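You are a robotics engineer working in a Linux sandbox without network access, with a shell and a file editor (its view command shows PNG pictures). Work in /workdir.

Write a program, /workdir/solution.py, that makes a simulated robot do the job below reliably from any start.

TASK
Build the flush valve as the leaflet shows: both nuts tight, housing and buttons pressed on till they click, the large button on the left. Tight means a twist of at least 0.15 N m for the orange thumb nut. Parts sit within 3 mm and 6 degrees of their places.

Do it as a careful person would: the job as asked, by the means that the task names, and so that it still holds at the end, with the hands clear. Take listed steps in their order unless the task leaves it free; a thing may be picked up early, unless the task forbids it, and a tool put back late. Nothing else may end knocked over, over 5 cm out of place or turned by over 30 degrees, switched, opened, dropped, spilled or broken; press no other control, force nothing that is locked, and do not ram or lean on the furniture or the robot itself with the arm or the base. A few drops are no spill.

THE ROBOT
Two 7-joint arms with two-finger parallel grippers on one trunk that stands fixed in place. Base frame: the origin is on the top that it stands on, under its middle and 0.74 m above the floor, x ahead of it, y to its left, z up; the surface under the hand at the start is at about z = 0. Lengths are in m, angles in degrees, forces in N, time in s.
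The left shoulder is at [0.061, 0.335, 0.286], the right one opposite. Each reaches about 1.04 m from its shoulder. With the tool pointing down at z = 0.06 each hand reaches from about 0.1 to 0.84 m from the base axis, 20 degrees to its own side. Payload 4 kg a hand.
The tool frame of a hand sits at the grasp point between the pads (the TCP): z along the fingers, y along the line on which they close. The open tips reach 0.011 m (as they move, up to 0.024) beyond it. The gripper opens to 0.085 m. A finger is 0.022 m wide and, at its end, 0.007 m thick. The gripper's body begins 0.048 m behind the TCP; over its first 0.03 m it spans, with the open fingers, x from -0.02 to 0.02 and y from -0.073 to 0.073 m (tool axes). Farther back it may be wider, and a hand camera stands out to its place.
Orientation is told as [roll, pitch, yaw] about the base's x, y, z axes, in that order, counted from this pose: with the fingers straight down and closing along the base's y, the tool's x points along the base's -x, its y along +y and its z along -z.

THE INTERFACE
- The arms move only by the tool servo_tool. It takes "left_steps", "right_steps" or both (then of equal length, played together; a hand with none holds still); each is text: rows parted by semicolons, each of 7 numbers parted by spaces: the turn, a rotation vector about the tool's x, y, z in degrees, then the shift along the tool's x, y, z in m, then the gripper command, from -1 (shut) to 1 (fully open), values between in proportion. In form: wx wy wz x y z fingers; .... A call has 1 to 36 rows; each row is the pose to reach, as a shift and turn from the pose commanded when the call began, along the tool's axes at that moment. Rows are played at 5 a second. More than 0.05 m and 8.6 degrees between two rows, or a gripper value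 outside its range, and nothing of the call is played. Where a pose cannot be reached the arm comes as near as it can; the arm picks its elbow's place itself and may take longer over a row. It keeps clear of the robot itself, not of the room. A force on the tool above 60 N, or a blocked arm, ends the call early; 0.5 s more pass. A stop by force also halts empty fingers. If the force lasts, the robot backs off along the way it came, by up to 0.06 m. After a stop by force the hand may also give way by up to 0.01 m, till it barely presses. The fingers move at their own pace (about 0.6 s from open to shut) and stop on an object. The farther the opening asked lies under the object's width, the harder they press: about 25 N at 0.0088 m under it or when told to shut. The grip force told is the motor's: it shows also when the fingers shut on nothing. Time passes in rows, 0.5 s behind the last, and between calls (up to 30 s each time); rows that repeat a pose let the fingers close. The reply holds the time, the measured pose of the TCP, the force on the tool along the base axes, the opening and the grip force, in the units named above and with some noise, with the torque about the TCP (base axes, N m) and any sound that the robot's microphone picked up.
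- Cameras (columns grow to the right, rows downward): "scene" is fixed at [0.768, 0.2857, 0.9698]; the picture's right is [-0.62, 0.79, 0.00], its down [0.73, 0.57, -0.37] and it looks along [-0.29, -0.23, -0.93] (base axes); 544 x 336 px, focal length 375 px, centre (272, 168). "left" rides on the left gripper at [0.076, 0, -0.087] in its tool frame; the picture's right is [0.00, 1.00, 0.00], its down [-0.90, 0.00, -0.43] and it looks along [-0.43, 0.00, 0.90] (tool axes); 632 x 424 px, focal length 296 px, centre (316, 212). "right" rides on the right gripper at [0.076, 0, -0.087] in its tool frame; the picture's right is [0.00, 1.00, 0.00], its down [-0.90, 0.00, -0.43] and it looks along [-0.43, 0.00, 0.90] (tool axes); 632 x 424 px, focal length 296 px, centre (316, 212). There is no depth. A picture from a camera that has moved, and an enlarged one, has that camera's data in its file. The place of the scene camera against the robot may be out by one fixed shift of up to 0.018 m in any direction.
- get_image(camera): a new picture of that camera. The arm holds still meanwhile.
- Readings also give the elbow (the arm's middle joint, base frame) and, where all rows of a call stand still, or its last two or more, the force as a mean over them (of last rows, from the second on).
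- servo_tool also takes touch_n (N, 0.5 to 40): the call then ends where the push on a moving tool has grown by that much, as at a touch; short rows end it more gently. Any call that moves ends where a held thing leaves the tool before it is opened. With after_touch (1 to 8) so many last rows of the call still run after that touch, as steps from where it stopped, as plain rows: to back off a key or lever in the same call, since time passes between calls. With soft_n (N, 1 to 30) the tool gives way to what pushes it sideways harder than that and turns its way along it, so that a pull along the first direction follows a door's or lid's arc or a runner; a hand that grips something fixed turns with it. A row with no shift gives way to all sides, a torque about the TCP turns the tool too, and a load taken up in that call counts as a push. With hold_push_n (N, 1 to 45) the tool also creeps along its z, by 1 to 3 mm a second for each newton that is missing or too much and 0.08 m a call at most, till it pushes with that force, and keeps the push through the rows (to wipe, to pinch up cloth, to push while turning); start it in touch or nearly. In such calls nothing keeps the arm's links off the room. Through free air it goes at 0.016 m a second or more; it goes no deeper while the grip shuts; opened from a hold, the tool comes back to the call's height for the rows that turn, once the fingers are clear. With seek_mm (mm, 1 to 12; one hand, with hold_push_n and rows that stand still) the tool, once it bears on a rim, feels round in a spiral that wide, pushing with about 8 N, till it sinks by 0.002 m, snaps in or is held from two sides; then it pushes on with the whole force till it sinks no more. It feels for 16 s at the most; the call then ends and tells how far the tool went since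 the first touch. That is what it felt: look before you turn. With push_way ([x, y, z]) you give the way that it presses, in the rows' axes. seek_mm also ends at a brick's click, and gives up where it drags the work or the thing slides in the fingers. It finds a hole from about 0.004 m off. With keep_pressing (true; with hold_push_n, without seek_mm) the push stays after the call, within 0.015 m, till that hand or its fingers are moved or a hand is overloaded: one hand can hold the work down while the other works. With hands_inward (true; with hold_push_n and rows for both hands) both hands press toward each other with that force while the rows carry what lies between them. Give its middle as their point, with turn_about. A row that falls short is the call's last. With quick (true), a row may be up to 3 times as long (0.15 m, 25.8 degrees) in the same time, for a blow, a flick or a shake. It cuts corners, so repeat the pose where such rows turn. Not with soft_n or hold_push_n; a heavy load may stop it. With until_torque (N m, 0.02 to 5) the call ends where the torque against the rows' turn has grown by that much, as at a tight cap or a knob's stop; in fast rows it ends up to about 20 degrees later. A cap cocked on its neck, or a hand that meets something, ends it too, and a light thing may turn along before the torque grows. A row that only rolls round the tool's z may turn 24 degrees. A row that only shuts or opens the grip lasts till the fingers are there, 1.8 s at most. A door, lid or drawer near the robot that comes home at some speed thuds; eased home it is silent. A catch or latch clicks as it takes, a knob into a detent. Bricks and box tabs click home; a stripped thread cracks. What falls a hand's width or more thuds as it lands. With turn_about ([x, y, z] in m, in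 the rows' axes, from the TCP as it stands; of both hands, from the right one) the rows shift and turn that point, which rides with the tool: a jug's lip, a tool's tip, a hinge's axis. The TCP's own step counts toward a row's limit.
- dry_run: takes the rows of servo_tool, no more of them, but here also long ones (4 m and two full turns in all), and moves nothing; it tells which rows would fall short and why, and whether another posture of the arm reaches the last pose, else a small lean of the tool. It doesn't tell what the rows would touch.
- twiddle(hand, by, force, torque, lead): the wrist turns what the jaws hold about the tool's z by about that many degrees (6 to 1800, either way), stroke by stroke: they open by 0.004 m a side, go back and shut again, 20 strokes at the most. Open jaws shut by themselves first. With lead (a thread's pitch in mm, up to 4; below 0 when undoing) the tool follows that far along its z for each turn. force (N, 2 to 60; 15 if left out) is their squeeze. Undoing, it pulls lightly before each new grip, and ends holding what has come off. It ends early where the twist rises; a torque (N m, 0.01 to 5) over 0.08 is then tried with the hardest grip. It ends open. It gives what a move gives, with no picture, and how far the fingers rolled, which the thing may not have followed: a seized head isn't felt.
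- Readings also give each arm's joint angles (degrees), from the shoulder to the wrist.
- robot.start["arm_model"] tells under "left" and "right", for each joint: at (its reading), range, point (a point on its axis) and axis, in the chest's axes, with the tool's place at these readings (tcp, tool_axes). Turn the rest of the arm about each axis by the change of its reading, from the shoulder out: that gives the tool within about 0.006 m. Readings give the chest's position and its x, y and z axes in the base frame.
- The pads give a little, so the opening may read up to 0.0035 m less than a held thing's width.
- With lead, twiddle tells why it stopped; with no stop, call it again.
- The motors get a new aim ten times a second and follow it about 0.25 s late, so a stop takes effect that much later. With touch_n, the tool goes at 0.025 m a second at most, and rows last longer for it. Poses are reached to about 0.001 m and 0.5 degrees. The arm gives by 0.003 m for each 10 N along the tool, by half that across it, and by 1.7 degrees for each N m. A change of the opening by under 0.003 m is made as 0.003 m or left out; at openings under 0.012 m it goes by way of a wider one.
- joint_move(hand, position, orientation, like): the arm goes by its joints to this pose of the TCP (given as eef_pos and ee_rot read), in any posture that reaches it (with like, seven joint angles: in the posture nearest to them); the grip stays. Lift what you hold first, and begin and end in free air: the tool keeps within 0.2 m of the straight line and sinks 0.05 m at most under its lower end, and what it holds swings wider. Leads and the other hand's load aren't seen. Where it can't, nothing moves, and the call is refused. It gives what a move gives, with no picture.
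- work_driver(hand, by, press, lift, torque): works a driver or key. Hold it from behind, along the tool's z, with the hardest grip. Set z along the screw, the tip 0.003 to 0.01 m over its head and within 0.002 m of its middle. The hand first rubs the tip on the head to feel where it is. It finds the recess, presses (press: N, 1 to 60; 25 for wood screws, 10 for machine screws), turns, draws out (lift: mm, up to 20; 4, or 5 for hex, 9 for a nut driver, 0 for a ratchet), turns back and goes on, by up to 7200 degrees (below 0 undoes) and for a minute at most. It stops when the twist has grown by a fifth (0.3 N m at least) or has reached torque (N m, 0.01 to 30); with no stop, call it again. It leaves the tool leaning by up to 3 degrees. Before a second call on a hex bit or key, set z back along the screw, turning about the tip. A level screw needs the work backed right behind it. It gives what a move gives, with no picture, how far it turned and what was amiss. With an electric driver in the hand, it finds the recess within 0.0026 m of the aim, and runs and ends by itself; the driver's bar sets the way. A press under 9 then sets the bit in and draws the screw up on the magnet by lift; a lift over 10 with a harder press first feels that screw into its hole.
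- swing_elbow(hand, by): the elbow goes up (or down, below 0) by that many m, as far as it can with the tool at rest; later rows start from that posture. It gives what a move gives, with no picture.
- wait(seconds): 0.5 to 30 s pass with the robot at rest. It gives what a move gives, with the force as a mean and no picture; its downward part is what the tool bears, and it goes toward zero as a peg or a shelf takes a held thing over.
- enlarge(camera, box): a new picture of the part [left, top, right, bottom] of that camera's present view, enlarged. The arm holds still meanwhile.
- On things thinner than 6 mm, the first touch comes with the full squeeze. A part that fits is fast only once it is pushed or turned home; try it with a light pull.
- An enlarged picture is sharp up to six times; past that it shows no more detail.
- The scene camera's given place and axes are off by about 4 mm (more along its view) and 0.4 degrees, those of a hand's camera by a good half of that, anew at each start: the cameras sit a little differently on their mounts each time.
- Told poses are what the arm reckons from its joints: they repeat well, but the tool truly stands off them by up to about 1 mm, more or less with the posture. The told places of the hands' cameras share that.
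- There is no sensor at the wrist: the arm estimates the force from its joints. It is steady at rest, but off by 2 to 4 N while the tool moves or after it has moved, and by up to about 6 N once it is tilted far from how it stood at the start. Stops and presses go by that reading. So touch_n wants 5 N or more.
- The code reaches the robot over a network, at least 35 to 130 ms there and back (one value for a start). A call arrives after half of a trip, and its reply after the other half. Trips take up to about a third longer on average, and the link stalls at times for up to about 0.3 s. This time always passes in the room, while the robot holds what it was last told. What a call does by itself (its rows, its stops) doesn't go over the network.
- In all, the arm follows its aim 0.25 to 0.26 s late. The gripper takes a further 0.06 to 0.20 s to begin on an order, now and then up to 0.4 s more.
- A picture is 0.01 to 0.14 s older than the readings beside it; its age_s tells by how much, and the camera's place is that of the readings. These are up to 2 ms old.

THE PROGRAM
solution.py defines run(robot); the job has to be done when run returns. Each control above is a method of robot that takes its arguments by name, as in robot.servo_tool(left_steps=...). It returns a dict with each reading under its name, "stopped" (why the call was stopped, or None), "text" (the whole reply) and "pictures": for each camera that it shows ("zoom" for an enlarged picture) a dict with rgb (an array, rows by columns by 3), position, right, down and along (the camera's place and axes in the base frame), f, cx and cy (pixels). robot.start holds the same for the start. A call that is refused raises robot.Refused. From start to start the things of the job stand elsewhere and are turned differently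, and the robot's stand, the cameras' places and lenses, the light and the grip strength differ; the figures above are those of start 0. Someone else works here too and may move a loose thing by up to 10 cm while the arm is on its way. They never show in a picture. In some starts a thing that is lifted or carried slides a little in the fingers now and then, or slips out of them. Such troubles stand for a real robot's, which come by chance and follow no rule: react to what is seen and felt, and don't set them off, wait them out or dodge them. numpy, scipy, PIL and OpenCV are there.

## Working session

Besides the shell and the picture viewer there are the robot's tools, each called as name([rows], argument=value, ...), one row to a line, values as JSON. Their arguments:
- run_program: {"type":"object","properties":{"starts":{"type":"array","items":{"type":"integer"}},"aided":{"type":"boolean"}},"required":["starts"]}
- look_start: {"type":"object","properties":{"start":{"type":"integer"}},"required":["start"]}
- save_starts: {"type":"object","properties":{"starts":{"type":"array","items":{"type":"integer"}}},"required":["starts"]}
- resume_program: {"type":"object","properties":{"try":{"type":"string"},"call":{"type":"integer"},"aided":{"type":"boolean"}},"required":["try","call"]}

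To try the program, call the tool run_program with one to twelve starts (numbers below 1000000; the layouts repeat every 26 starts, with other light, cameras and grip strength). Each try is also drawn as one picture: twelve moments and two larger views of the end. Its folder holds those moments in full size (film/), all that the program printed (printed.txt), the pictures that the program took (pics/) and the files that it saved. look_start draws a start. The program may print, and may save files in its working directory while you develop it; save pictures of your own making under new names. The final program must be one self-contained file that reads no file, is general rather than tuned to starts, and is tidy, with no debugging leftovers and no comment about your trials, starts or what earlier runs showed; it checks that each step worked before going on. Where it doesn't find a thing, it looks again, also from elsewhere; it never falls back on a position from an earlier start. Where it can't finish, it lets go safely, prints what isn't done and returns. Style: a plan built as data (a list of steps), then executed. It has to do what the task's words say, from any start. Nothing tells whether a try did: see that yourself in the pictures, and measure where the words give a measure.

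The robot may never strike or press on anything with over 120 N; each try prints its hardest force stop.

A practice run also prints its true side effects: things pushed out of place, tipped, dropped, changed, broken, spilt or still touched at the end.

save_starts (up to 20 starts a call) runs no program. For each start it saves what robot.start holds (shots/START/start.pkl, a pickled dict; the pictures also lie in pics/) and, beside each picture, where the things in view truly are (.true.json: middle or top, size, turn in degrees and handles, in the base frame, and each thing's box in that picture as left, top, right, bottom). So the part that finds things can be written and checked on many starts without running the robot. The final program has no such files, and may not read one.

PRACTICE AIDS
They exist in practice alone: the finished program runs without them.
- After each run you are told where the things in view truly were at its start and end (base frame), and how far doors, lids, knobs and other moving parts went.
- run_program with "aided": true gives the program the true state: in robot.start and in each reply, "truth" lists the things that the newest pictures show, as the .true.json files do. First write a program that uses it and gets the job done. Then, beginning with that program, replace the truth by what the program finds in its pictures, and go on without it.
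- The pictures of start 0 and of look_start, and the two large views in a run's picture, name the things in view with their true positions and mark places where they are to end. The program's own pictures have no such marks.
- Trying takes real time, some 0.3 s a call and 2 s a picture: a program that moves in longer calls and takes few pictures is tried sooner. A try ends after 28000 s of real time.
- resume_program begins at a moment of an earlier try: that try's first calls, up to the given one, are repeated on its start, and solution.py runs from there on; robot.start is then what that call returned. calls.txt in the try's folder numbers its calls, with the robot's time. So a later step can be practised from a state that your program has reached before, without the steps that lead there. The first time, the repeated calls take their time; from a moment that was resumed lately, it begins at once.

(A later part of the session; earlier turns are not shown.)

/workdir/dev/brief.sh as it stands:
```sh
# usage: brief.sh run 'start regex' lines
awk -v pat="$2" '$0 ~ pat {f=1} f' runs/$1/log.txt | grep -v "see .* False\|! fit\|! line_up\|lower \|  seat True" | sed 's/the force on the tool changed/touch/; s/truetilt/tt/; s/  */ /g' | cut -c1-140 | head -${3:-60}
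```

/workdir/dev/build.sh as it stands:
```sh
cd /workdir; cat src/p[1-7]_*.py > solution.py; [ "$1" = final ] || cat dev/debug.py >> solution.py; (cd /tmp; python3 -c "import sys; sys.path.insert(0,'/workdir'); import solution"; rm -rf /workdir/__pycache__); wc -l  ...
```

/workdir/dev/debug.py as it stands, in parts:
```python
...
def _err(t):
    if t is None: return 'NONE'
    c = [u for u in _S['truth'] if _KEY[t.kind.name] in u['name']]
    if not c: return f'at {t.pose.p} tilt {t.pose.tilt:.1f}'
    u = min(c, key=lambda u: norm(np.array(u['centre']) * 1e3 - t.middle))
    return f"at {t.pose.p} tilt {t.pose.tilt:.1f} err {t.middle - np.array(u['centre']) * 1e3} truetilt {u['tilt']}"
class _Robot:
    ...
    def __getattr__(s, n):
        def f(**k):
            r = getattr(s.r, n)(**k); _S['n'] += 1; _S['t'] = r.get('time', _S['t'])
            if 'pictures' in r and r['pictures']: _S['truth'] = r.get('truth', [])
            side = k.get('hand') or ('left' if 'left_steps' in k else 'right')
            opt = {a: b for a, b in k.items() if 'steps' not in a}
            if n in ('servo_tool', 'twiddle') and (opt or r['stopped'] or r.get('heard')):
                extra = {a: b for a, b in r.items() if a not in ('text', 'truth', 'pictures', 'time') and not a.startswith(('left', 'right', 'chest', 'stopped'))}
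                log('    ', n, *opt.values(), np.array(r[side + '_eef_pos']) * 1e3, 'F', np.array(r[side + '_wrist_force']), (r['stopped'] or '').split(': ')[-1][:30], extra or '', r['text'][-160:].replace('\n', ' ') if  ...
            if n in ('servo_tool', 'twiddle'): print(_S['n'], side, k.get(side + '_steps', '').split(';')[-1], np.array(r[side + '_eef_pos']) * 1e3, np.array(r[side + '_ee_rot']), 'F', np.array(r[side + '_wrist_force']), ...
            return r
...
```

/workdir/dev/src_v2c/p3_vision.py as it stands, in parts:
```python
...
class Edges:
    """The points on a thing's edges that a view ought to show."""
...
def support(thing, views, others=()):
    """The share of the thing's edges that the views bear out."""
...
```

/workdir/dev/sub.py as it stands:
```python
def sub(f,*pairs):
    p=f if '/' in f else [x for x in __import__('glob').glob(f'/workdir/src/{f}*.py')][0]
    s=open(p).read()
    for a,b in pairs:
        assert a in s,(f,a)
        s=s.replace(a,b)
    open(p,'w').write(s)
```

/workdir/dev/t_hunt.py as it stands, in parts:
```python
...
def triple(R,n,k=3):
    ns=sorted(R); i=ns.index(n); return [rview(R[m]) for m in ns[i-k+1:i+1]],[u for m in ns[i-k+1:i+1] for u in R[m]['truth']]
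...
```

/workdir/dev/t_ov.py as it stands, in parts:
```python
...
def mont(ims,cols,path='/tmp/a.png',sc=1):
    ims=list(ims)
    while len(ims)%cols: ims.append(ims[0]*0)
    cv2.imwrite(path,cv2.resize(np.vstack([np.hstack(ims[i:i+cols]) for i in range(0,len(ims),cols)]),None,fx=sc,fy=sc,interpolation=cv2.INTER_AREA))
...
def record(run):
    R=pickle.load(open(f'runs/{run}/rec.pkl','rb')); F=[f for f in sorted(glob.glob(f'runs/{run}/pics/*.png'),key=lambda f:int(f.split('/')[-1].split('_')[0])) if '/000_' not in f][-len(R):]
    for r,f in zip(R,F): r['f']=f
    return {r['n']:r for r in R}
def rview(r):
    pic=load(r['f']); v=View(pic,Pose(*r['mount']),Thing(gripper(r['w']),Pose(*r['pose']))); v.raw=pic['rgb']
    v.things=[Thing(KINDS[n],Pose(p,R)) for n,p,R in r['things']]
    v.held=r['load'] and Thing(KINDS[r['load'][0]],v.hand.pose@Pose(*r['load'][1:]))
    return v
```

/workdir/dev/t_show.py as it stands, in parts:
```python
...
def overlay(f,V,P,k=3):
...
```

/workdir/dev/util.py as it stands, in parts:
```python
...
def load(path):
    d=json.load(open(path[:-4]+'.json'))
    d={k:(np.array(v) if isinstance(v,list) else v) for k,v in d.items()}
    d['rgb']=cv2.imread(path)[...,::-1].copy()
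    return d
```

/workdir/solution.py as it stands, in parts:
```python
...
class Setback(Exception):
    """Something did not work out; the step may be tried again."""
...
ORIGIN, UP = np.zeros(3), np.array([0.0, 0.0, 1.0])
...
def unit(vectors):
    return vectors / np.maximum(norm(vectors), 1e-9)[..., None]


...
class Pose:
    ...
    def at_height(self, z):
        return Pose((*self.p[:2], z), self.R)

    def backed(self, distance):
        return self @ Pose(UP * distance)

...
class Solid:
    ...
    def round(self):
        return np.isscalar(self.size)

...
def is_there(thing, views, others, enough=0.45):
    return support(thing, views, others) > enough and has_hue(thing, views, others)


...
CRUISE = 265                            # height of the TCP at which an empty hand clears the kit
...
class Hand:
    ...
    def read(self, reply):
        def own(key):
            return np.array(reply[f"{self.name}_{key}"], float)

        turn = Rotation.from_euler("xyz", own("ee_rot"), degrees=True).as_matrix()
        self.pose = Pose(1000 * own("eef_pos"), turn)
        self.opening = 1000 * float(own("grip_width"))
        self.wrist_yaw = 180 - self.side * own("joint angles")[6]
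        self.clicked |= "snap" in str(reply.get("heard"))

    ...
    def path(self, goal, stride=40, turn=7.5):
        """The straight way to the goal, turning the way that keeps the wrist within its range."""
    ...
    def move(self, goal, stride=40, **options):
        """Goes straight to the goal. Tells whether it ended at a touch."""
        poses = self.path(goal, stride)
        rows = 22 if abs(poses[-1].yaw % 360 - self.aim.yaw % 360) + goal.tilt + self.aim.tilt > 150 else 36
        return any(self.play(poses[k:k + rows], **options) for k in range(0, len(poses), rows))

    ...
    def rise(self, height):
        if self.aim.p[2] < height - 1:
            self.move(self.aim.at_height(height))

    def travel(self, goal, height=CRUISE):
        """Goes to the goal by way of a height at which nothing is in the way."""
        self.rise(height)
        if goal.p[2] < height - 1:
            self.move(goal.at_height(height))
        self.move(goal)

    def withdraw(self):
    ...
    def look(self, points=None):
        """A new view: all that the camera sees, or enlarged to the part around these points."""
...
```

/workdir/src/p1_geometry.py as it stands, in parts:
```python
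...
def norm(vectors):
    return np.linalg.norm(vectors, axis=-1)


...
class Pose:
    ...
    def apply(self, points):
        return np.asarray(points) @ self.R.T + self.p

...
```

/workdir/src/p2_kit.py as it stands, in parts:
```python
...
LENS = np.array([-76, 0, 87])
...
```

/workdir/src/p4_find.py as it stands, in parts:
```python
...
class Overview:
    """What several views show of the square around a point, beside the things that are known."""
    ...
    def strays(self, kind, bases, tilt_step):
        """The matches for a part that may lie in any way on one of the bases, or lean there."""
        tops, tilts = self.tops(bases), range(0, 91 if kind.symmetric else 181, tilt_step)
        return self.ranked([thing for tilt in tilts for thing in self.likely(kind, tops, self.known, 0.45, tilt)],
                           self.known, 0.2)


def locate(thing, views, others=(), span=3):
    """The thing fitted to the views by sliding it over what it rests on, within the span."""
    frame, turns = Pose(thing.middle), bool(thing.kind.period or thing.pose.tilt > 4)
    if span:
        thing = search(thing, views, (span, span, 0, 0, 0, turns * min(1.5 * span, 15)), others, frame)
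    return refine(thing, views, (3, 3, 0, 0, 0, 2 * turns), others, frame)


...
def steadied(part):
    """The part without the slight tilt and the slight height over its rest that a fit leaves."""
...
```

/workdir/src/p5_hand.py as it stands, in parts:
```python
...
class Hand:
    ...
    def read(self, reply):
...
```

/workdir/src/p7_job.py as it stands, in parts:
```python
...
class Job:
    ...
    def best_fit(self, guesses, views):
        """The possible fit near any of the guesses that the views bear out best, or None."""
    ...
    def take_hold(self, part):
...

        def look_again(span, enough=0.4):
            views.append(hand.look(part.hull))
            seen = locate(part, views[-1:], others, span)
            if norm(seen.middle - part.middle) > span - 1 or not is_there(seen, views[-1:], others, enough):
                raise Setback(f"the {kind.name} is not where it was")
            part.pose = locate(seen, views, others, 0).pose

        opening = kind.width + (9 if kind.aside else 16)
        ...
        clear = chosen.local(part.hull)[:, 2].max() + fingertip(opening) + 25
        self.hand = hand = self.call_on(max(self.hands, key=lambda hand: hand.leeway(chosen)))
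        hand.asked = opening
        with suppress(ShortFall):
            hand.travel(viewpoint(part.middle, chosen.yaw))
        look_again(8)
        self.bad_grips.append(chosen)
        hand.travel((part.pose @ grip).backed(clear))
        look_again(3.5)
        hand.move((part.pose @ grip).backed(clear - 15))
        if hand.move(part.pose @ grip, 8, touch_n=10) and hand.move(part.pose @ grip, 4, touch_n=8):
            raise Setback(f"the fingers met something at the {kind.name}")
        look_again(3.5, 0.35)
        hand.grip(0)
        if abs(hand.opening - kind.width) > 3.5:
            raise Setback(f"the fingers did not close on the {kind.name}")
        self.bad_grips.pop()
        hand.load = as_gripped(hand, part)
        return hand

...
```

```bash
cd /workdir; awk '$1>=1290' runs/032_start94/log.txt | grep -v "! fit\|! line_up\|lower \|  seat \|best " | sed 's/the force on the tool changed/touch/; s/truetilt/tt/; s/  */ /g' | cut -c1-150 | awk '!/see/ || /False/ && !/0\.[0-2][0-9] at/ || /True 0\.[6-9]/ || 1' | grep -v "see .*True 0\.[2345]" | head -130
```

```text
1306 #708 examine small button at [331.9 398.3 8.7] tilt 90.1 err [-0.7 0.4 -0.3] tt 90 for [337.4 399.5 11. ]
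1306 #708 HUNTED small button at [331.9 398.3 8.7] tilt 90.1 err [-0.7 0.4 -0.3] tt 90
1306 #708 chose [327. 396.5 30.3] room 221/150 yaw 246 tilt 52 lean 42 gap 3.9
1317 #711 see small button True 0.68 at [340.5 418.7 8.6] tilt 89.9 err [-1.1 0.7 -0.3] tt 90
1321 #713 ! take_hold ShortFall('the left arm did not get where it was sent: it fell short')
1330 #722 examine small button at [340.7 418.9 8.2] tilt 90.7 err [-0.8 0.8 -0.9] tt 90 for [335.9 408.7 8.7]
1330 #722 chose [331.3 394.9 33.8] room 169/169 yaw 246 tilt 49 lean 42 gap 0.8
1341 #725 see small button True 0.65 at [341.1 418.6 8.2] tilt 90.7 err [-0.4 0.6 -0.9] tt 90
1346 #729 see small button True 0.68 at [340.7 418.6 8.2] tilt 90.7 err [-0.9 0.7 -0.9] tt 90
1348 #731 servo_tool 10 [331.4 392.6 35.7] F [-3.8 -1.3 7.5] 
1349 #733 see small button True 0.69 at [340.8 418.7 8.2] tilt 90.7 err [-0.8 0.7 -0.9] tt 90
1350 #734 grip small button yaw -115 [ 2.7 1.9 -37.5]
1351 #735 servo_tool [326.8 378.3 48.1] F [-2.9 4.1 0.7] the held thing left the tool; 
1364 #746 examine small button at [338. 419.4 8.5] tilt 89.1 err [0.2 0.5 0.6] tt 90 for [336.4 408.6 8.1]
1364 #746 chose [331.1 394.4 38.8] room 130/165 yaw 243 tilt 54 lean 42 gap 1.6
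1377 #750 see small button True 0.60 at [337.2 419.4 8.5] tilt 89.1 err [-0.8 0.6 0.6] tt 90
1384 #754 see small button True 0.61 at [337.7 420.9 8.5] tilt 89.1 err [-0.3 2.1 0.6] tt 90
1386 #756 servo_tool 10 [330.8 395.2 39.7] F [-1.2 0.1 2.4] 
1387 #758 ! take_hold Setback('the small button is not where it was')
1404 #770 examine small button at [334.1 421.5 8.4] tilt 90.5 err [ 0.2 -0.3 -0.7] tt 90 for [332.6 410.7 8.6]
1404 #770 chose [329.3 418.2 29.7] room 61/-365 yaw 243 tilt 44 lean 132 gap 4.0
1414 #773 see small button True 0.62 at [333.9 421.3 8.4] tilt 90.5 err [-0.1 -0.5 -0.7] tt 90
1421 #779 servo_tool 10 [328.9 418. 29.1] F [-1.7 1.1 0.4] 
1422 #781 ! take_hold Setback('the small button is not where it was')
1435 #792 examine small button at [329.1 418.1 9.1] tilt 89.6 err [-0.5 0.1 1.2] tt 90 for [328.9 411.5 8.3]
1435 #792 chose [317.9 407.1 31. ] room 180/-140 yaw 246 tilt 23 lean 90 gap 4.7
1446 #795 see small button True 0.61 at [329. 418.1 9.1] tilt 89.6 err [-0.7 0.2 1.2] tt 90
1450 #797 ! take_hold ShortFall('the left arm did not get where it was sent: it fell short')
1461 #808 examine small button at [329.2 418.1 9.2] tilt 89.9 err [-0.4 0.1 1.2] tt 90 for [324.3 408.2 9.2]
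1461 #808 chose [317.9 407. 31. ] room 180/-138 yaw 65 tilt 23 lean 90 gap 4.6
1471 #811 see small button True 0.65 at [329.1 418.1 9.2] tilt 89.9 err [-0.5 0.1 1.2] tt 90
1475 #813 ! take_hold ShortFall('the left arm did not get where it was sent: it fell short')
1487 #824 examine small button at [329.2 418.2 8.9] tilt 89.9 err [-0.4 0.2 0.9] tt 90 for [324.5 408.1 9.2]
1487 #824 chose [323.4 415.4 30.9] room 71/-368 yaw 65 tilt 47 lean 132 gap 4.9
1500 #827 see small button True 0.63 at [329.3 418.1 8.9] tilt 89.9 err [-0.4 0.1 0.9] tt 90
1508 #833 servo_tool 10 [323. 415.3 31.3] F [-2.3 0.4 1.3] 
1509 #835 see small button True 0.67 at [328.5 417.9 8.9] tilt 89.9 err [-1.1 -0.1 0.9] tt 90
1511 #836 grip small button yaw 65 [ 17.9 3.7 -14.5]
1514 #839 load small button moved [-0. 0.9 2.7] 131.9 true [ 1.8 -0.2 0.1] 90 w 16.8
1533 #845 servo_tool 6 [367.6 308.2 42.3] F [-2.2 3.2 2.9] touch 
1534 #846 servo_tool 6 [367.6 308.6 42.3] F [-2.4 3.6 2.3] touch 
1535 #847 servo_tool 6 [367.8 308.9 42.5] F [-2.3 4. 2. ] touch 
1535 #847 LAID at [367.8 308.9 42.5]
1549 #859 examine small button at [369.1 325.1 18.7] tilt 89.8 err [0.1 0.1 0.8] tt 90 for [368.8 314.4 21.8]
1549 #859 chose [367.5 308.2 37.1] room 114/190 yaw 265 tilt 42 lean 132 gap 14.8
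1568 #867 ! take_hold Setback('the small button is not where it was')
1583 #879 examine small button at [397.3 372.1 18.3] tilt 90.2 err [-0.5 0.1 -0.7] tt 90 for [369.5 313.9 18.8]
1583 #879 chose [396.1 355.1 37.1] room 129/136 yaw 266 tilt 42 lean 132 gap 17.7
1606 #889 servo_tool 10 [396.2 356.4 36.9] F [-1.9 -0.7 0.3] 
1609 #892 grip small button yaw -94 [ 16.4 -0.3 -10.4]
1611 #895 load small button moved [ 0.6 0.5 -2.2] 132.0 true [0.1 1. 1.6] 90 w 16.8
1628 #901 servo_tool 6 [ 549.5 -153.7 35.8] F [-1. -0.9 0.6] 
1628 #901 LAID at [ 549.5 -153.7 35.8]
1642 #913 examine small button at [ 549.1 -169.8 18.6] tilt 90.4 err [-0.1 1.2 -0.4] tt 90 for [ 549. -160.5 15. ]
1642 #913 chose [ 550.4 -173.3 37.8] room -258/115 yaw 91 tilt 48 lean 42 gap 9.7
1660 #920 ! take_hold Setback('the small button is not where it was')
1673 #931 examine small button at [ 549. -169.8 18.4] tilt 89.8 err [-0.1 1.2 -0.6] tt 90 for [ 548.8 -158.9 18.6]
1673 #931 chose [ 550.4 -173.4 37.7] room -260/116 yaw 271 tilt 49 lean 42 gap 9.6
1692 #940 servo_tool 10 [ 550. -173.9 37.3] F [-1.7 -0.9 1.4] 
1692 #942 see small button True 0.63 at [ 549.4 -147.6 18.5] tilt 90.2 err [ 0.1 1.4 -0.6] tt 90
1694 #943 grip small button yaw -90 [ -3.1 1. -31.9]
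1697 #946 load small button moved [-0.6 -0.5 0.1] 42.0 true [ 1. -0.4 0.9] 90 w 16.8
1712 #952 servo_tool 6 [ 459.2 -104.4 36.3] F [-2.3 -0.1 0.6] touch 
1712 #952 LAID at [ 459.2 -104.4 36.3]
1726 #964 examine small button at [458.5 -86.7 9.6] tilt 0.5 err [-0.5 0.4 -0.4] tt 180 for [459.6 -85.9 21.2]
1726 #964 chose [458.5 -86.6 44.6] room 66/115 yaw 143 tilt 0 lean 0 gap 14.7
1742 #967 see small button True 0.74 at [458.4 -86.7 10. ] tilt 0.0 err [-0.6 0.3 0. ] tt 180
1748 #973 servo_tool 10 [458.7 -87.2 44.4] F [-1.7 0. 0.7] 
1749 #975 see small button True 0.61 at [458.5 -86.1 10. ] tilt 0.0 err [-0.5 0.9 0. ] tt 180
1750 #976 grip small button yaw 143 [ 0.4 -0.4 -34.7]
1752 #979 load small button moved [ 0.2 -0.2 0.6] 0.1 true [-1. -0.2 0.2] 180 w 16.8
1760 #987 load small button moved [ 0.3 -1. 0.9] 0.1 true [-0.6 -1. 0.7] 180 w 16.8
1762 #989 lined yaw 90 [459.9 82.2] off [0.1 0.3]
1763 #990 servo_tool 7 [459.3 81.9 229. ] F [-1. -1.1 1.2] 
1764 #991 servo_tool 16 [459.2 81.9 228.9] F [-3.4 -3.7 13.9] 
1765 #992 servo_tool 22 [459.3 82. 228.8] F [-4.5 -5.2 20. ] 
1766 #993 servo_tool 24 [459.3 82. 228.8] F [-5.3 -6.1 24.2] 
1767 #994 servo_tool 28 [459.3 82.1 228.8] F [-5.7 -6.6 26.9] 
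1770 #995 ! lay_down ShortFall('the right arm did not get where it was sent: it fell short')
1784 #1001 servo_tool 6 [ 459.8 -134. 44.1] F [-1.9 -0.1 2.3] touch 
1784 #1001 LAID at [ 459.8 -134. 44.1]
```

```bash
cd /workdir; for d in runs/0{18,19,20,21,22,23,24,25,27,28,29,30,32}_*; do [ -f $d/log.txt ] && awk -v d=$d '/ grip /{g=$4" "$5} /DROP/{} /left the tool|held thing left/{print d, $1, g, substr($0, index($0,"["), 24)}' $d/log.txt; done; ls runs | sed 's/.*start//' | sort -un | wc -l
```

```text
runs/021_start48 125 overflow tube [397.9   4.3 346.8] F [-
runs/021_start50 337 top bridge [503.7 240.1 192.1] F [-
runs/022_start53 297 small float [552.2 167.7 163.7] F [-
runs/022_start58 194 guide bridge [ 444.2 -103.   235. ] F
runs/022_start58 276 guide bridge [ 451.5 -139.7   63.3] F
runs/028_start67 281 spacer sleeve [ 406.3 -146.2  268.4] F
runs/028_start75 203 guide bridge [ 509.9 -132.5  235.4] F
runs/029_start77 216 guide bridge [ 517.2 -145.   234.2] F
runs/029_start77 720 thumb nut [550.1 224.1 237.6] F [ 
runs/029_start77 828 thumb nut [552.4 278.2 239. ] F [ 
runs/029_start81 305 spacer sleeve [ 399.5 -118.5  267.8] F
runs/029_start83 1294 small button [434.2  13.1 271.9] F [-
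runs/030_start89 206 guide bridge [ 513.7 -177.9  234.9] F
runs/030_start89 1050 button housing [357.7  90.5  67.1] F [-
runs/030_start91 246 guide bridge [ 517.6 -141.   234. ] F
runs/030_start92 222 seal yaw [ 528.  -203.6   54.5] F
runs/030_start92 347 seal yaw [ 549.6 -220.7   59.4] F
runs/032_start101 112 seal yaw [451.2  47.2 240.2] F [-
runs/032_start94 1351 small button [326.8 378.3  48.1] F [-
runs/032_start95 306 spacer sleeve [ 404.8 -195.4  268.2] F
runs/032_start95 967 thumb nut [460.7 143.8 243.1] F [ 
runs/032_start96 1442 large button [380.2   2.8 256. ] F [-
runs/032_start99 105 seal yaw [ 539.8 -198.7   70. ] F
runs/032_start99 903 thumb nut [452.6  81.4 237.5] F [1
70
```

```bash
cd /workdir; grep -n "DROP\|slipped" runs/032_start95/log.txt; awk '$1>=1700' runs/032_start95/log.txt | grep -v "! fit\|! line_up\|lower \|  seat \|best " | sed 's/the force on the tool changed/touch/; s/truetilt/tt/; s/  */ /g' | cut -c1-150 | grep -v "see .*True 0\.[2345]" | grep -i "housing\|chose\|DROP" | head -60
```

```text
97:306 #226   ! line_up Setback('the part slipped out of the fingers')
98:306 #226   ! fit Setback('the part slipped out of the fingers')
183:563 #421 DROP thumb nut [474.2 100.9 201.7]
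226:843 #497 DROP thumb nut [383.8 -90.1 237.1]
261:967 #556   ! lay_down Setback('the part slipped out of the fingers')
299:1266 #635 DROP button housing [445.2 -72.6 242.5]
1714 #789 see button housing True 0.85 at [307.4 -10.5 34.4] tilt 163.9 err [ 0.3 0.5 -1. ] tt 164
1732 #802 examine button housing at [307.3 -10.6 34.3] tilt 163.9 err [ 0.2 0.5 -1.2] tt 164 for [311.3 -10.5 21. ]
1732 #802 chose [310. -19. 29.5] room -1/362 yaw 254 tilt 54 lean 132 gap 9.6
1768 #806 see button housing True 0.86 at [307.8 -10.5 34.3] tilt 163.9 err [ 0.7 0.5 -1.2] tt 164
1782 #817 examine button housing at [307.5 -10.8 34.7] tilt 164.1 err [ 0.4 0.2 -0.7] tt 164 for [311.7 -10.5 20.8]
1782 #817 chose [314.7 -2.3 31.3] room 256/-37 yaw 254 tilt 46 lean 132 gap 10.4
1816 #821 see button housing True 0.87 at [307.7 -10.7 34.7] tilt 164.1 err [ 0.5 0.3 -0.7] tt 164
1821 #825 ! take_hold Setback('the button housing is not where it was')
1835 #836 examine button housing at [307.2 -10.6 34. ] tilt 164.0 err [ 0.1 0.4 -1.4] tt 164 for [311.5 -10.7 21.3]
1835 #836 chose [314.5 -2. 30.5] room 256/-36 yaw 74 tilt 46 lean 132 gap 9.9
1860 #839 see button housing True 0.85 at [307.3 -10.4 34. ] tilt 164.0 err [ 0.2 0.6 -1.4] tt 164
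1878 #852 examine button housing at [307.1 -10.7 33.5] tilt 164.0 err [-0. 0.4 -1.9] tt 164 for [311.2 -10.4 20.6]
1878 #852 chose [309.8 -19.1 28.7] room -2/361 yaw 254 tilt 54 lean 132 gap 9.1
1912 #856 see button housing True 0.87 at [307.8 -10.7 33.5] tilt 164.0 err [ 0.7 0.4 -1.9] tt 164
1930 #868 examine button housing at [307.6 -10.4 35. ] tilt 164.0 err [ 0.4 0.5 -0.5] tt 164 for [311.7 -10.6 20.1]
1930 #868 chose [311.4 -10.5 31.2] room 160/162 yaw 254 tilt 16 lean 180 gap 9.6
1956 #871 see button housing True 0.87 at [307.7 -10.5 35. ] tilt 164.0 err [ 0.6 0.5 -0.5] tt 164
1961 #875 see button housing True 0.85 at [307.6 -10.5 35. ] tilt 164.0 err [ 0.4 0.5 -0.5] tt 164
1966 #878 ! take_hold Setback('the fingers met something at the button housing')
```

```bash
cd /workdir; cat dev/t_show.py; cat dev/util.py; cat dev/t_grip.py | head -50
```

```text
exec(open('dev/t_close.py').read().rsplit("if __name__",1)[0])
def overlay(f,V,P,k=3):
    out=[]
    for v in V:
        e=Edges(f,v,P); px=v.project(e.points); off,_=e.match(0.5)
        clear=(sample(v.field,(px+off[:,None]*e.across)[None])[0]*doubled(e.across)).sum(1)*(abs(off)<np.hypot(.8,.5*e.scale))
        c=v.project(f.middle); h=110; x0,y0=int(c[0]-h),int(c[1]-h)
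        M=np.float32([[k,0,-k*x0+(k-1)/2],[0,k,-k*y0+(k-1)/2]])
        im=cv2.warpAffine(np.uint8(v.rgb[...,::-1]).copy(),M,(2*h*k,2*h*k),flags=cv2.INTER_CUBIC)
        for p,cl in zip(px,clear): cv2.circle(im,tuple(np.rint(M@[*p,1]).astype(int)),2,(0,255,0) if cl>.6 else (0,200,255) if cl>.3 else (0,0,255),-1)
        out.append(im)
    return np.hstack(out)
if __name__=='__main__':
    rows=[]
    for a in sys.argv[1:]:
        r,n,k=a.split(','); kind=KINDS[k]; R=record(r); V,U=triple(R,int(n)); j=job(V); U=true_of(U,kind,j.valve+j.loose)
        aim=V[1].hand.pose.apply(LENS+(20,0,0))
        S=Overview(V,aim,j.things,120).strays(kind,j.things,30)
        F=[polish(s,V,j.bodies) for s in S[:4] if min(norm(s.middle-1e3*np.array(u['centre'])) for u in U)<15]
        f=max(F,key=lambda f:support(f,V,j.bodies)); print(a,support(f,V,j.bodies),f.middle,f.pose.R.round(2).tolist(),U[0])
        rows.append(overlay(f,V,j.bodies))
    cv2.imwrite('pics/m.png',np.vstack(rows))
import json,glob,cv2,numpy as np
def load(path):
    d=json.load(open(path[:-4]+'.json'))
    d={k:(np.array(v) if isinstance(v,list) else v) for k,v in d.items()}
    d['rgb']=cv2.imread(path)[...,::-1].copy()
    return d
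exec(open('dev/t_ov.py').read())
for f in ('p5_hand','p6_plan','p7_job'): exec(open(f'src/{f}.py').read())
class H:
    def reaches(s,p): return True
for s in (40,41,44):
    T=truths(json.load(open(f'runs/019_start{s}/truth.json')))
    j=Job.__new__(Job); j.seat=[t for t in T if t.kind is SEAT][0]; j.loose=[steadied(t) for t in T if t.kind is not SEAT]; j.fitted={}; j.vacated=[]; j.bad_grips=[]
    for st in PLAN:
        p=j.next_part(st,None); j.loose.remove(p); o=p.kind.width+(9 if p.kind.aside else 16); t0=time.time()
        g=j.choose_grip(H(),p,o)
        print(s,p.kind.name,g.p,f'yaw {g.yaw%360:.0f} tilt {g.tilt:.0f} crowd {crowding(g,o,j.things):.1f} t {time.time()-t0:.1f}')
        j.fitted[st]=Thing(st.kind,j.place(st,st.home))
```

```bash
cd /workdir; cat dev/t_close.py; cat dev/t_ov.py
```

```text
exec(open('dev/t_hunt.py').read().split("if __name__")[0])
def closes(run):
    L=open(f'runs/{run}/log.txt').read().split('\n')
    for i,l in enumerate(L):
        m=re.match(r'\d+ #(\d+)   examine ([a-z ]+?) (at|NONE)',l)
        if m and not ('inspect' in L[i+1] and 'DONE' in L[i+2]): yield int(m[1]),KINDS[m[2]]
def close(run,n,kind,R=None,show=False):
    R=R or record(run); V,U=triple(R,n); P,H,B=context(V); U=true_of(U,kind,P)
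    aim=V[1].hand.pose.apply(LENS+(20,0,0)); t0=time.time()
    S=Overview(V,aim,P+H+[B],120).strays(kind,P+H+[B],30)
    fit=job(V).best_fit(S[:4],V) if S else None; sc=support(fit,V,P) if fit else 0
    near=[u for u in U if norm((1e3*np.array(u['centre'])-aim)[:2])<50]
    err=min([norm(fit.middle-1e3*np.array(u['centre'])) for u in U],default=999) if fit else 999
    print(run[-2:],n,kind.name,f'{time.time()-t0:.0f}s',[(*map(int,np.round(1e3*np.array(u['centre']))),u['tilt']) for u in near][:1],' '.join(f'{support(s,V,P):.2f}@{s.pose.tilt:.0f}' for s in S[:3]),f'-> {sc:.2f}',fit and f'{fit.middle.round()} @{fit.pose.tilt:.0f} err {err:.1f}',flush=True)
    return V,fit,S
if __name__=='__main__':
    for a in sys.argv[1:]:
        if ',' in a: r,n,k=a.split(','); close(r,int(n),KINDS[k])
        else:
            R=record(a)
            for n,k in list(closes(a))[:14]: close(a,n,k,R)
import sys,glob,pickle,time; sys.path[:0]=['dev','.']
from util import load
for f in ('p1_geometry','p2_kit','p3_vision','p4_find'): exec(open(f'src/{f}.py').read())
np.set_printoptions(precision=2,suppress=True,linewidth=170)
def handpose(pic):
    ax=np.column_stack([pic[k] for k in('right','down','along')]); c,s=0.9023,0.4311
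    cam=np.array([[0,1,0],[c,0,s],[s,0,-c]]).T
    R=Rotation.from_matrix(ax@cam.T).as_matrix(); return Pose(np.array(pic['position'])*1000-R@LENS,R)
def mkview(f,mount=Pose(),w=85):
    pic=load(f); v=View(pic,mount,Thing(gripper(w),handpose(pic))); v.raw=pic['rgb']; return v
def draw(v,things,others=(),sc=1):
    im=cv2.resize(v.raw[...,::-1],None,fx=sc,fy=sc,interpolation=cv2.INTER_CUBIC)
    for t in things:
        e=Edges(t,v,[o for o in (*things,*others) if o is not t])
        if not e.count: continue
        off,cl=e.match(0.5); ok=(cl>.5)&(abs(off)<np.hypot(.7,.5*e.scale))
        for p,o in zip(v.project(e.points),ok): cv2.circle(im,tuple(np.round(((p+.5)*sc-.5)*16).astype(int)),18,(0,255,0) if o else (255,0,255),-1,cv2.LINE_AA,4)
    return im
def mont(ims,cols,path='/tmp/a.png',sc=1):
    ims=list(ims)
    while len(ims)%cols: ims.append(ims[0]*0)
    cv2.imwrite(path,cv2.resize(np.vstack([np.hstack(ims[i:i+cols]) for i in range(0,len(ims),cols)]),None,fx=sc,fy=sc,interpolation=cv2.INTER_AREA))
import json
NAMES={'valve seat':SEAT,'seal':SEAL,'overflow':TUBE,'blue':BLUE_FLOAT,'green':GREEN_FLOAT,'yellow':GUIDE_BRIDGE,'black top':TOP_BRIDGE,'sleeve':SLEEVE,'nut':NUT,'housing':HOUSING,'large chrome':LARGE_BUTTON,'small chrome':SMALL_BUTTON}
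def truths(T):
    return [Thing(k,upright((t['centre'][0]*1e3,t['centre'][1]*1e3,t['foot_top_z'][0]*1e3),t['yaw'])) for t in T for n,k in NAMES.items() if n in t['name']]
def survey(s,h):
    F=[f for f in sorted(glob.glob(f'runs/019_start{s}/pics/*.png')) if '/000_' not in f][7*h:7*h+7]
    return [mkview(f) for f in F],truths(json.load(open(f'runs/019_start{s}/truth.json')))
KINDS={k.name:k for k in NAMES.values()}
KINDS[WEB.name]=WEB
KINDS.update({k.name+'/h':Kind('holder',(k.holder,)) for k in list(KINDS.values()) if k.holder})
def record(run):
    R=pickle.load(open(f'runs/{run}/rec.pkl','rb')); F=[f for f in sorted(glob.glob(f'runs/{run}/pics/*.png'),key=lambda f:int(f.split('/')[-1].split('_')[0])) if '/000_' not in f][-len(R):]
    for r,f in zip(R,F): r['f']=f
    return {r['n']:r for r in R}
def rview(r):
    pic=load(r['f']); v=View(pic,Pose(*r['mount']),Thing(gripper(r['w']),Pose(*r['pose']))); v.raw=pic['rgb']
    v.things=[Thing(KINDS[n],Pose(p,R)) for n,p,R in r['things']]
    v.held=r['load'] and Thing(KINDS[r['load'][0]],v.hand.pose@Pose(*r['load'][1:]))
    return v
```

```bash
cd /workdir; cat > dev/t_again.py <<'E'
exec(open('dev/t_show.py').read().rsplit("if __name__",1)[0])
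# re-run the look_again of take_hold on recorded views
def again(run,ex,ns,name):
    kind=KINDS[name]; R=record(run); V,U=triple(R,ex); j=job(V)
    aim=V[1].hand.pose.apply(LENS+(20,0,0))
    S=Overview(V,aim,j.things,120).strays(kind,j.things,30); part=steadied(j.best_fit(S[:4],V)); ims=[]
    print(run,ex,'start',part.middle,part.pose.tilt)
    views=[]
    for n in ns:
        v=rview(R[n]); views.append(v); u=min((u for u in R[n]['truth'] if any(k in u['name'] and NAMES[k] is kind for k in NAMES)),key=lambda u:norm(1e3*np.array(u['centre'])-part.middle),default=None)
        for span in (3.5,8):
            seen=locate(part,[v],j.things,span)
            print('  ',n,span,'shift',seen.middle-part.middle,f'sup {support(seen,[v],j.things):.2f} was {support(part,[v],j.things):.2f} count',Edges(seen,v,j.things).count,'err',u and seen.middle-1e3*np.array(u['centre']))
        ims.append(overlay(part,[v],j.things,2))
        if n!=ns[-1]: part.pose=locate(seen,views,j.things,0).pose
    return ims
ims=[]
for a in [('032_start95',817,(821,825),'button housing'),('032_start94',746,(750,754,758),'small button'),('032_start94',770,(773,777,781),'small button'),('032_start94',859,(863,867),'small button'),('032_start94',913,(916,920),'small button')]:
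    try: ims+=again(*a)
    except KeyError as e: print('key',e,[n for n in record(a[0]) if a[1]<n<a[1]+15])
mont(ims,4,'pics/m.png',0.75)
E
OMP_NUM_THREADS=1 python3 dev/t_again.py
```

```text
032_start95 817 start [311.29 -10.85  20.9 ] 163.95334993866737
   821 3.5 shift [ 0.09 -0.08 -0.  ] sup 0.57 was 0.57 count 322 err [ 0.39  0.06 -1.1 ]
   821 8 shift [ 0.09 -0.08 -0.  ] sup 0.57 was 0.57 count 322 err [ 0.39  0.06 -1.1 ]
   825 3.5 shift [-1.24 -2.03 -0.  ] sup 0.55 was 0.38 count 307 err [-0.85 -1.98 -1.1 ]
   825 8 shift [-1.12 -1.76 -0.  ] sup 0.54 was 0.38 count 307 err [-0.73 -1.7  -1.1 ]
032_start94 746 start [333.15 409.49   8.66] 90.97812886338323
   750 3.5 shift [-1.03  0.19  0.  ] sup 0.59 was 0.47 count 77 err [-0.87  0.68  0.66]
   750 8 shift [-0.96  0.17  0.  ] sup 0.60 was 0.47 count 76 err [-0.81  0.65  0.66]
   754 3.5 shift [0.6  1.43 0.  ] sup 0.60 was 0.37 count 86 err [-0.25  2.12  0.66]
   754 8 shift [0.6  1.43 0.  ] sup 0.60 was 0.37 count 86 err [-0.25  2.11  0.66]
   758 3.5 shift [-3.69  2.41  0.  ] sup 0.57 was 0.35 count 81 err [-0.11  1.05 -0.34]
   758 8 shift [-3.66  2.44  0.  ] sup 0.57 was 0.35 count 81 err [-0.08  1.08 -0.34]Traceback (most recent call last):
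  File "/workdir/dev/t_again.py", line 19, in <module>
    try: ims+=again(*a)
              ~~~~~^^^^
  File "/workdir/dev/t_again.py", line 6, in again
    S=Overview(V,aim,j.things,120).strays(kind,j.things,30); part=steadied(j.best_fit(S[:4],V)); ims=[]
                                                                  ~~~~~~~~^^^^^^^^^^^^^^^^^^^^^
  File "<string>", line 161, in steadied
AttributeError: 'NoneType' object has no attribute 'kind'
```

```bash
cd /workdir; python3 - <<'E'
import pickle,numpy as np,glob
np.set_printoptions(precision=0,suppress=True,linewidth=200)
for d in sorted(glob.glob('shots/*'),key=lambda d:int(d.split('/')[1])):
    s=pickle.load(open(d+'/start.pkl','rb'))
    print(d[6:],*[np.array(s[f'{h}_{k}'])*(1e3 if k=='eef_pos' else 1) for h in('left','right') for k in ('eef_pos','joint angles')])
E
python3 - <<'E'
import sys; sys.path.insert(0,'/workdir/dev')
from sub import sub
sub('p5',('''        self.wrist_yaw = 180 - self.side * own("joint angles")[6]
''','''        self.elbow, self.wrist_yaw = 1000 * own("elbow"), 180 - self.side * own("joint angles")[6]
'''),
('''    def travel(self, goal, height=CRUISE):
        """Goes to the goal by way of a height at which nothing is in the way."""
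        self.rise(height)
        if goal.p[2] < height - 1:
            self.move(goal.at_height(height))
        self.move(goal)
''','''    def lift_elbow(self):
        """Left alone, the elbow wanders sideways till it hangs low or a joint is at its end."""
        wrist = self.pose.backed(self.limbs[2]).p
        if abs(unit(np.cross(wrist - self.shoulder, UP)) @ (self.elbow - self.shoulder)) > 70:
            self.read(self.robot.swing_elbow(hand=self.name, by=0.3))

    def travel(self, goal, height=CRUISE):
        """Goes to the goal by way of a height at which nothing is in the way."""
        self.rise(height)
        self.lift_elbow()
        if goal.p[2] < height - 1:
            self.move(goal.at_height(height))
            self.lift_elbow()
        self.move(goal)
'''))
sub('p7',('''        def look_again(span, enough=0.4):
            views.append(hand.look(part.hull))
            seen = locate(part, views[-1:], others, span)
            if norm(seen.middle - part.middle) > span - 1 or not is_there(seen, views[-1:], others, enough):
                raise Setback(f"the {kind.name} is not where it was")
            part.pose = locate(seen, views, others, 0).pose
''','''        def look_again(*spans, enough=0.4):
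            views.append(hand.look(part.hull))
            for span in spans:
                seen = locate(part, views[-1:], others, span)
                if norm(seen.middle - part.middle) < span - 1 and is_there(seen, views[-1:], others, enough):
                    part.pose = locate(seen, views, others, 0).pose
                    return
                del views[:-1]
            raise Setback(f"the {kind.name} is not where it was")
'''),('look_again(3.5)','look_again(3.5, 8)'),('look_again(3.5, 0.35)','look_again(3.5, 8, enough=0.35)'))
sub('/workdir/dev/debug.py',("if n in ('servo_tool', 'twiddle'): print(_S['n'], side,","if n in ('servo_tool', 'twiddle', 'swing_elbow'): print(_S['n'], side, n[:2],"),
("r['stopped'] or '', r.get('heard') or '', file=_ALL","'J', np.array(r[side + '_joint angles']).round(), 'E', (np.array(r[side + '_elbow']) * 1e3).round(), (r['stopped'] or '')[:60], r.get('heard') or '', (r['text'].split('as far as the arm can')[1].split('\\n')[0] if 'as far as the arm can' in r['text'] else ''), file=_ALL"))
E
cd /workdir; sh dev/build.sh; cat dev/inject.py >> solution.py
```

```text
0 [529. 451. 264.] [  14.   30.   47.   82.  -22.   77. -146.] [368. -75. 353.] [ 27.  13. -16.  84.   4.  84. 137.]
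1 [404. 219. 362.] [-39.  27. -87.  88.  26.  91. 133.] [ 431. -162.  267.] [ -5.  20. -40.  95.  14.  70. 142.]
2 [429. 166. 310.] [ -2.  17. -34.  90.  10.  77. 146.] [ 431. -161.  309.] [ -8.  19. -44.  89.  14.  78. 142.]
3 [422. 181. 279.] [ -8.  17. -40.  96.  12.  71. 146.] [ 416. -196.  363.] [-29.  22. -72.  84.  20.  88. 138.]
4 [432. 330. 314.] [-54.  32. -86.  94.  32.  85. 145.] [373. -50. 331.] [ 34.  16. -11.  84.   3.  81. 136.]
5 [415. 198. 326.] [ -6.  12. -33.  91.   7.  78. 153.] [ 426. -173.  354.] [-11.  17. -46.  83.  12.  85. 145.]
6 [483. 251. 266.] [-33.  38. -76.  90.  38.  81. 134.] [ 429. -165.  324.] [ -9.  18. -45.  87.  13.  80. 143.]
7 [431. 161. 317.] [-17.  24. -61.  87.  21.  81. 135.] [ 417. -196.  327.] [-18.  15. -50.  91.  12.  79. 147.]
8 [427. 171. 367.] [ -3.  15. -36.  81.   9.  87. 148.] [ 500. -211.  268.] [-19.  33. -57.  85.  28.  77. 140.]
9 [518. 354. 300.] [  36.   30.   65.   83.  -28.   84. -151.] [365. -91. 343.] [ 23.  12. -19.  88.   4.  81. 138.]
10 [409. 210. 302.] [-25.  16. -56.  96.  14.  75. 146.] [ 436. -145.  264.] [  0.  21. -36.  93.  13.  70. 141.]
11 [436. 145. 308.] [  8.  17. -24.  87.   7.  77. 147.] [ 414. -200.  335.] [-30.  22. -72.  90.  21.  83. 138.]
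12 [345. 150. 351.] [  8.   5. -26.  94.   2.  82. 146.] [ 429. -167.  338.] [ -9.  18. -45.  85.  13.  82. 144.]
13 [480. 256. 313.] [-20.  22. -44.  85.  16.  80. 155.] [ 433. -156.  301.] [ -6.  20. -42.  89.  14.  76. 142.]
14 [401. 226. 339.] [ -4.   8. -24.  93.   3.  80. 160.] [ 484. -248.  269.] [-30.  34. -68.  89.  32.  79. 139.]
15 [407. 215. 312.] [-37.  29. -84.  95.  29.  83. 130.] [ 493. -230.  267.] [-25.  33. -62.  87.  30.  78. 140.]
16 [545. 379. 286.] [  25.   32.   54.   79.  -25.   82. -152.] [449. -98. 320.] [ 15.  22. -23.  79.   8.  81. 142.]
17 [481. 253. 325.] [-23.  23. -49.  83.  17.  82. 153.] [ 437. -142.  274.] [  1.  21. -36.  91.  13.  72. 142.]
18 [413. 202. 294.] [ -8.  13. -35.  96.   8.  73. 152.] [ 421. -188.  362.] [-16.  16. -50.  84.  12.  86. 146.]
19 [479. 363. 281.] [  44.   30.   76.   93.  -30.   80. -145.] [ 447. -107.  276.] [  8.  24. -33.  86.  13.  74. 138.]
20 [414. 201. 290.] [ -6.  13. -32.  97.   7.  72. 152.] [ 414. -200.  334.] [-30.  22. -71.  90.  21.  83. 138.]
21 [426. 172. 304.] [-12.  19. -48.  91.  15.  77. 142.] [ 436. -146.  333.] [ -1.  19. -38.  83.  11.  82. 143.]
22 [488. 239. 329.] [-13.  21. -37.  80.  13.  82. 156.] [ 444. -118.  282.] [  6.  23. -33.  87.  12.  74. 140.]
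23 [434. 329. 341.] [-54.  35. -93.  89.  35.  92. 141.] [369. -75. 320.] [ 26.  14. -17.  89.   4.  78. 136.]
24 [420. 187. 329.] [-25.  22. -67.  89.  21.  82. 137.] [ 430. -164.  326.] [ -8.  18. -45.  87.  13.  80. 143.]
25 [419. 187. 274.] [ -9.  17. -39.  97.  11.  70. 147.] [ 498. -219.  308.] [-21.  30. -58.  81.  25.  83. 143.]
1541 solution.py
```

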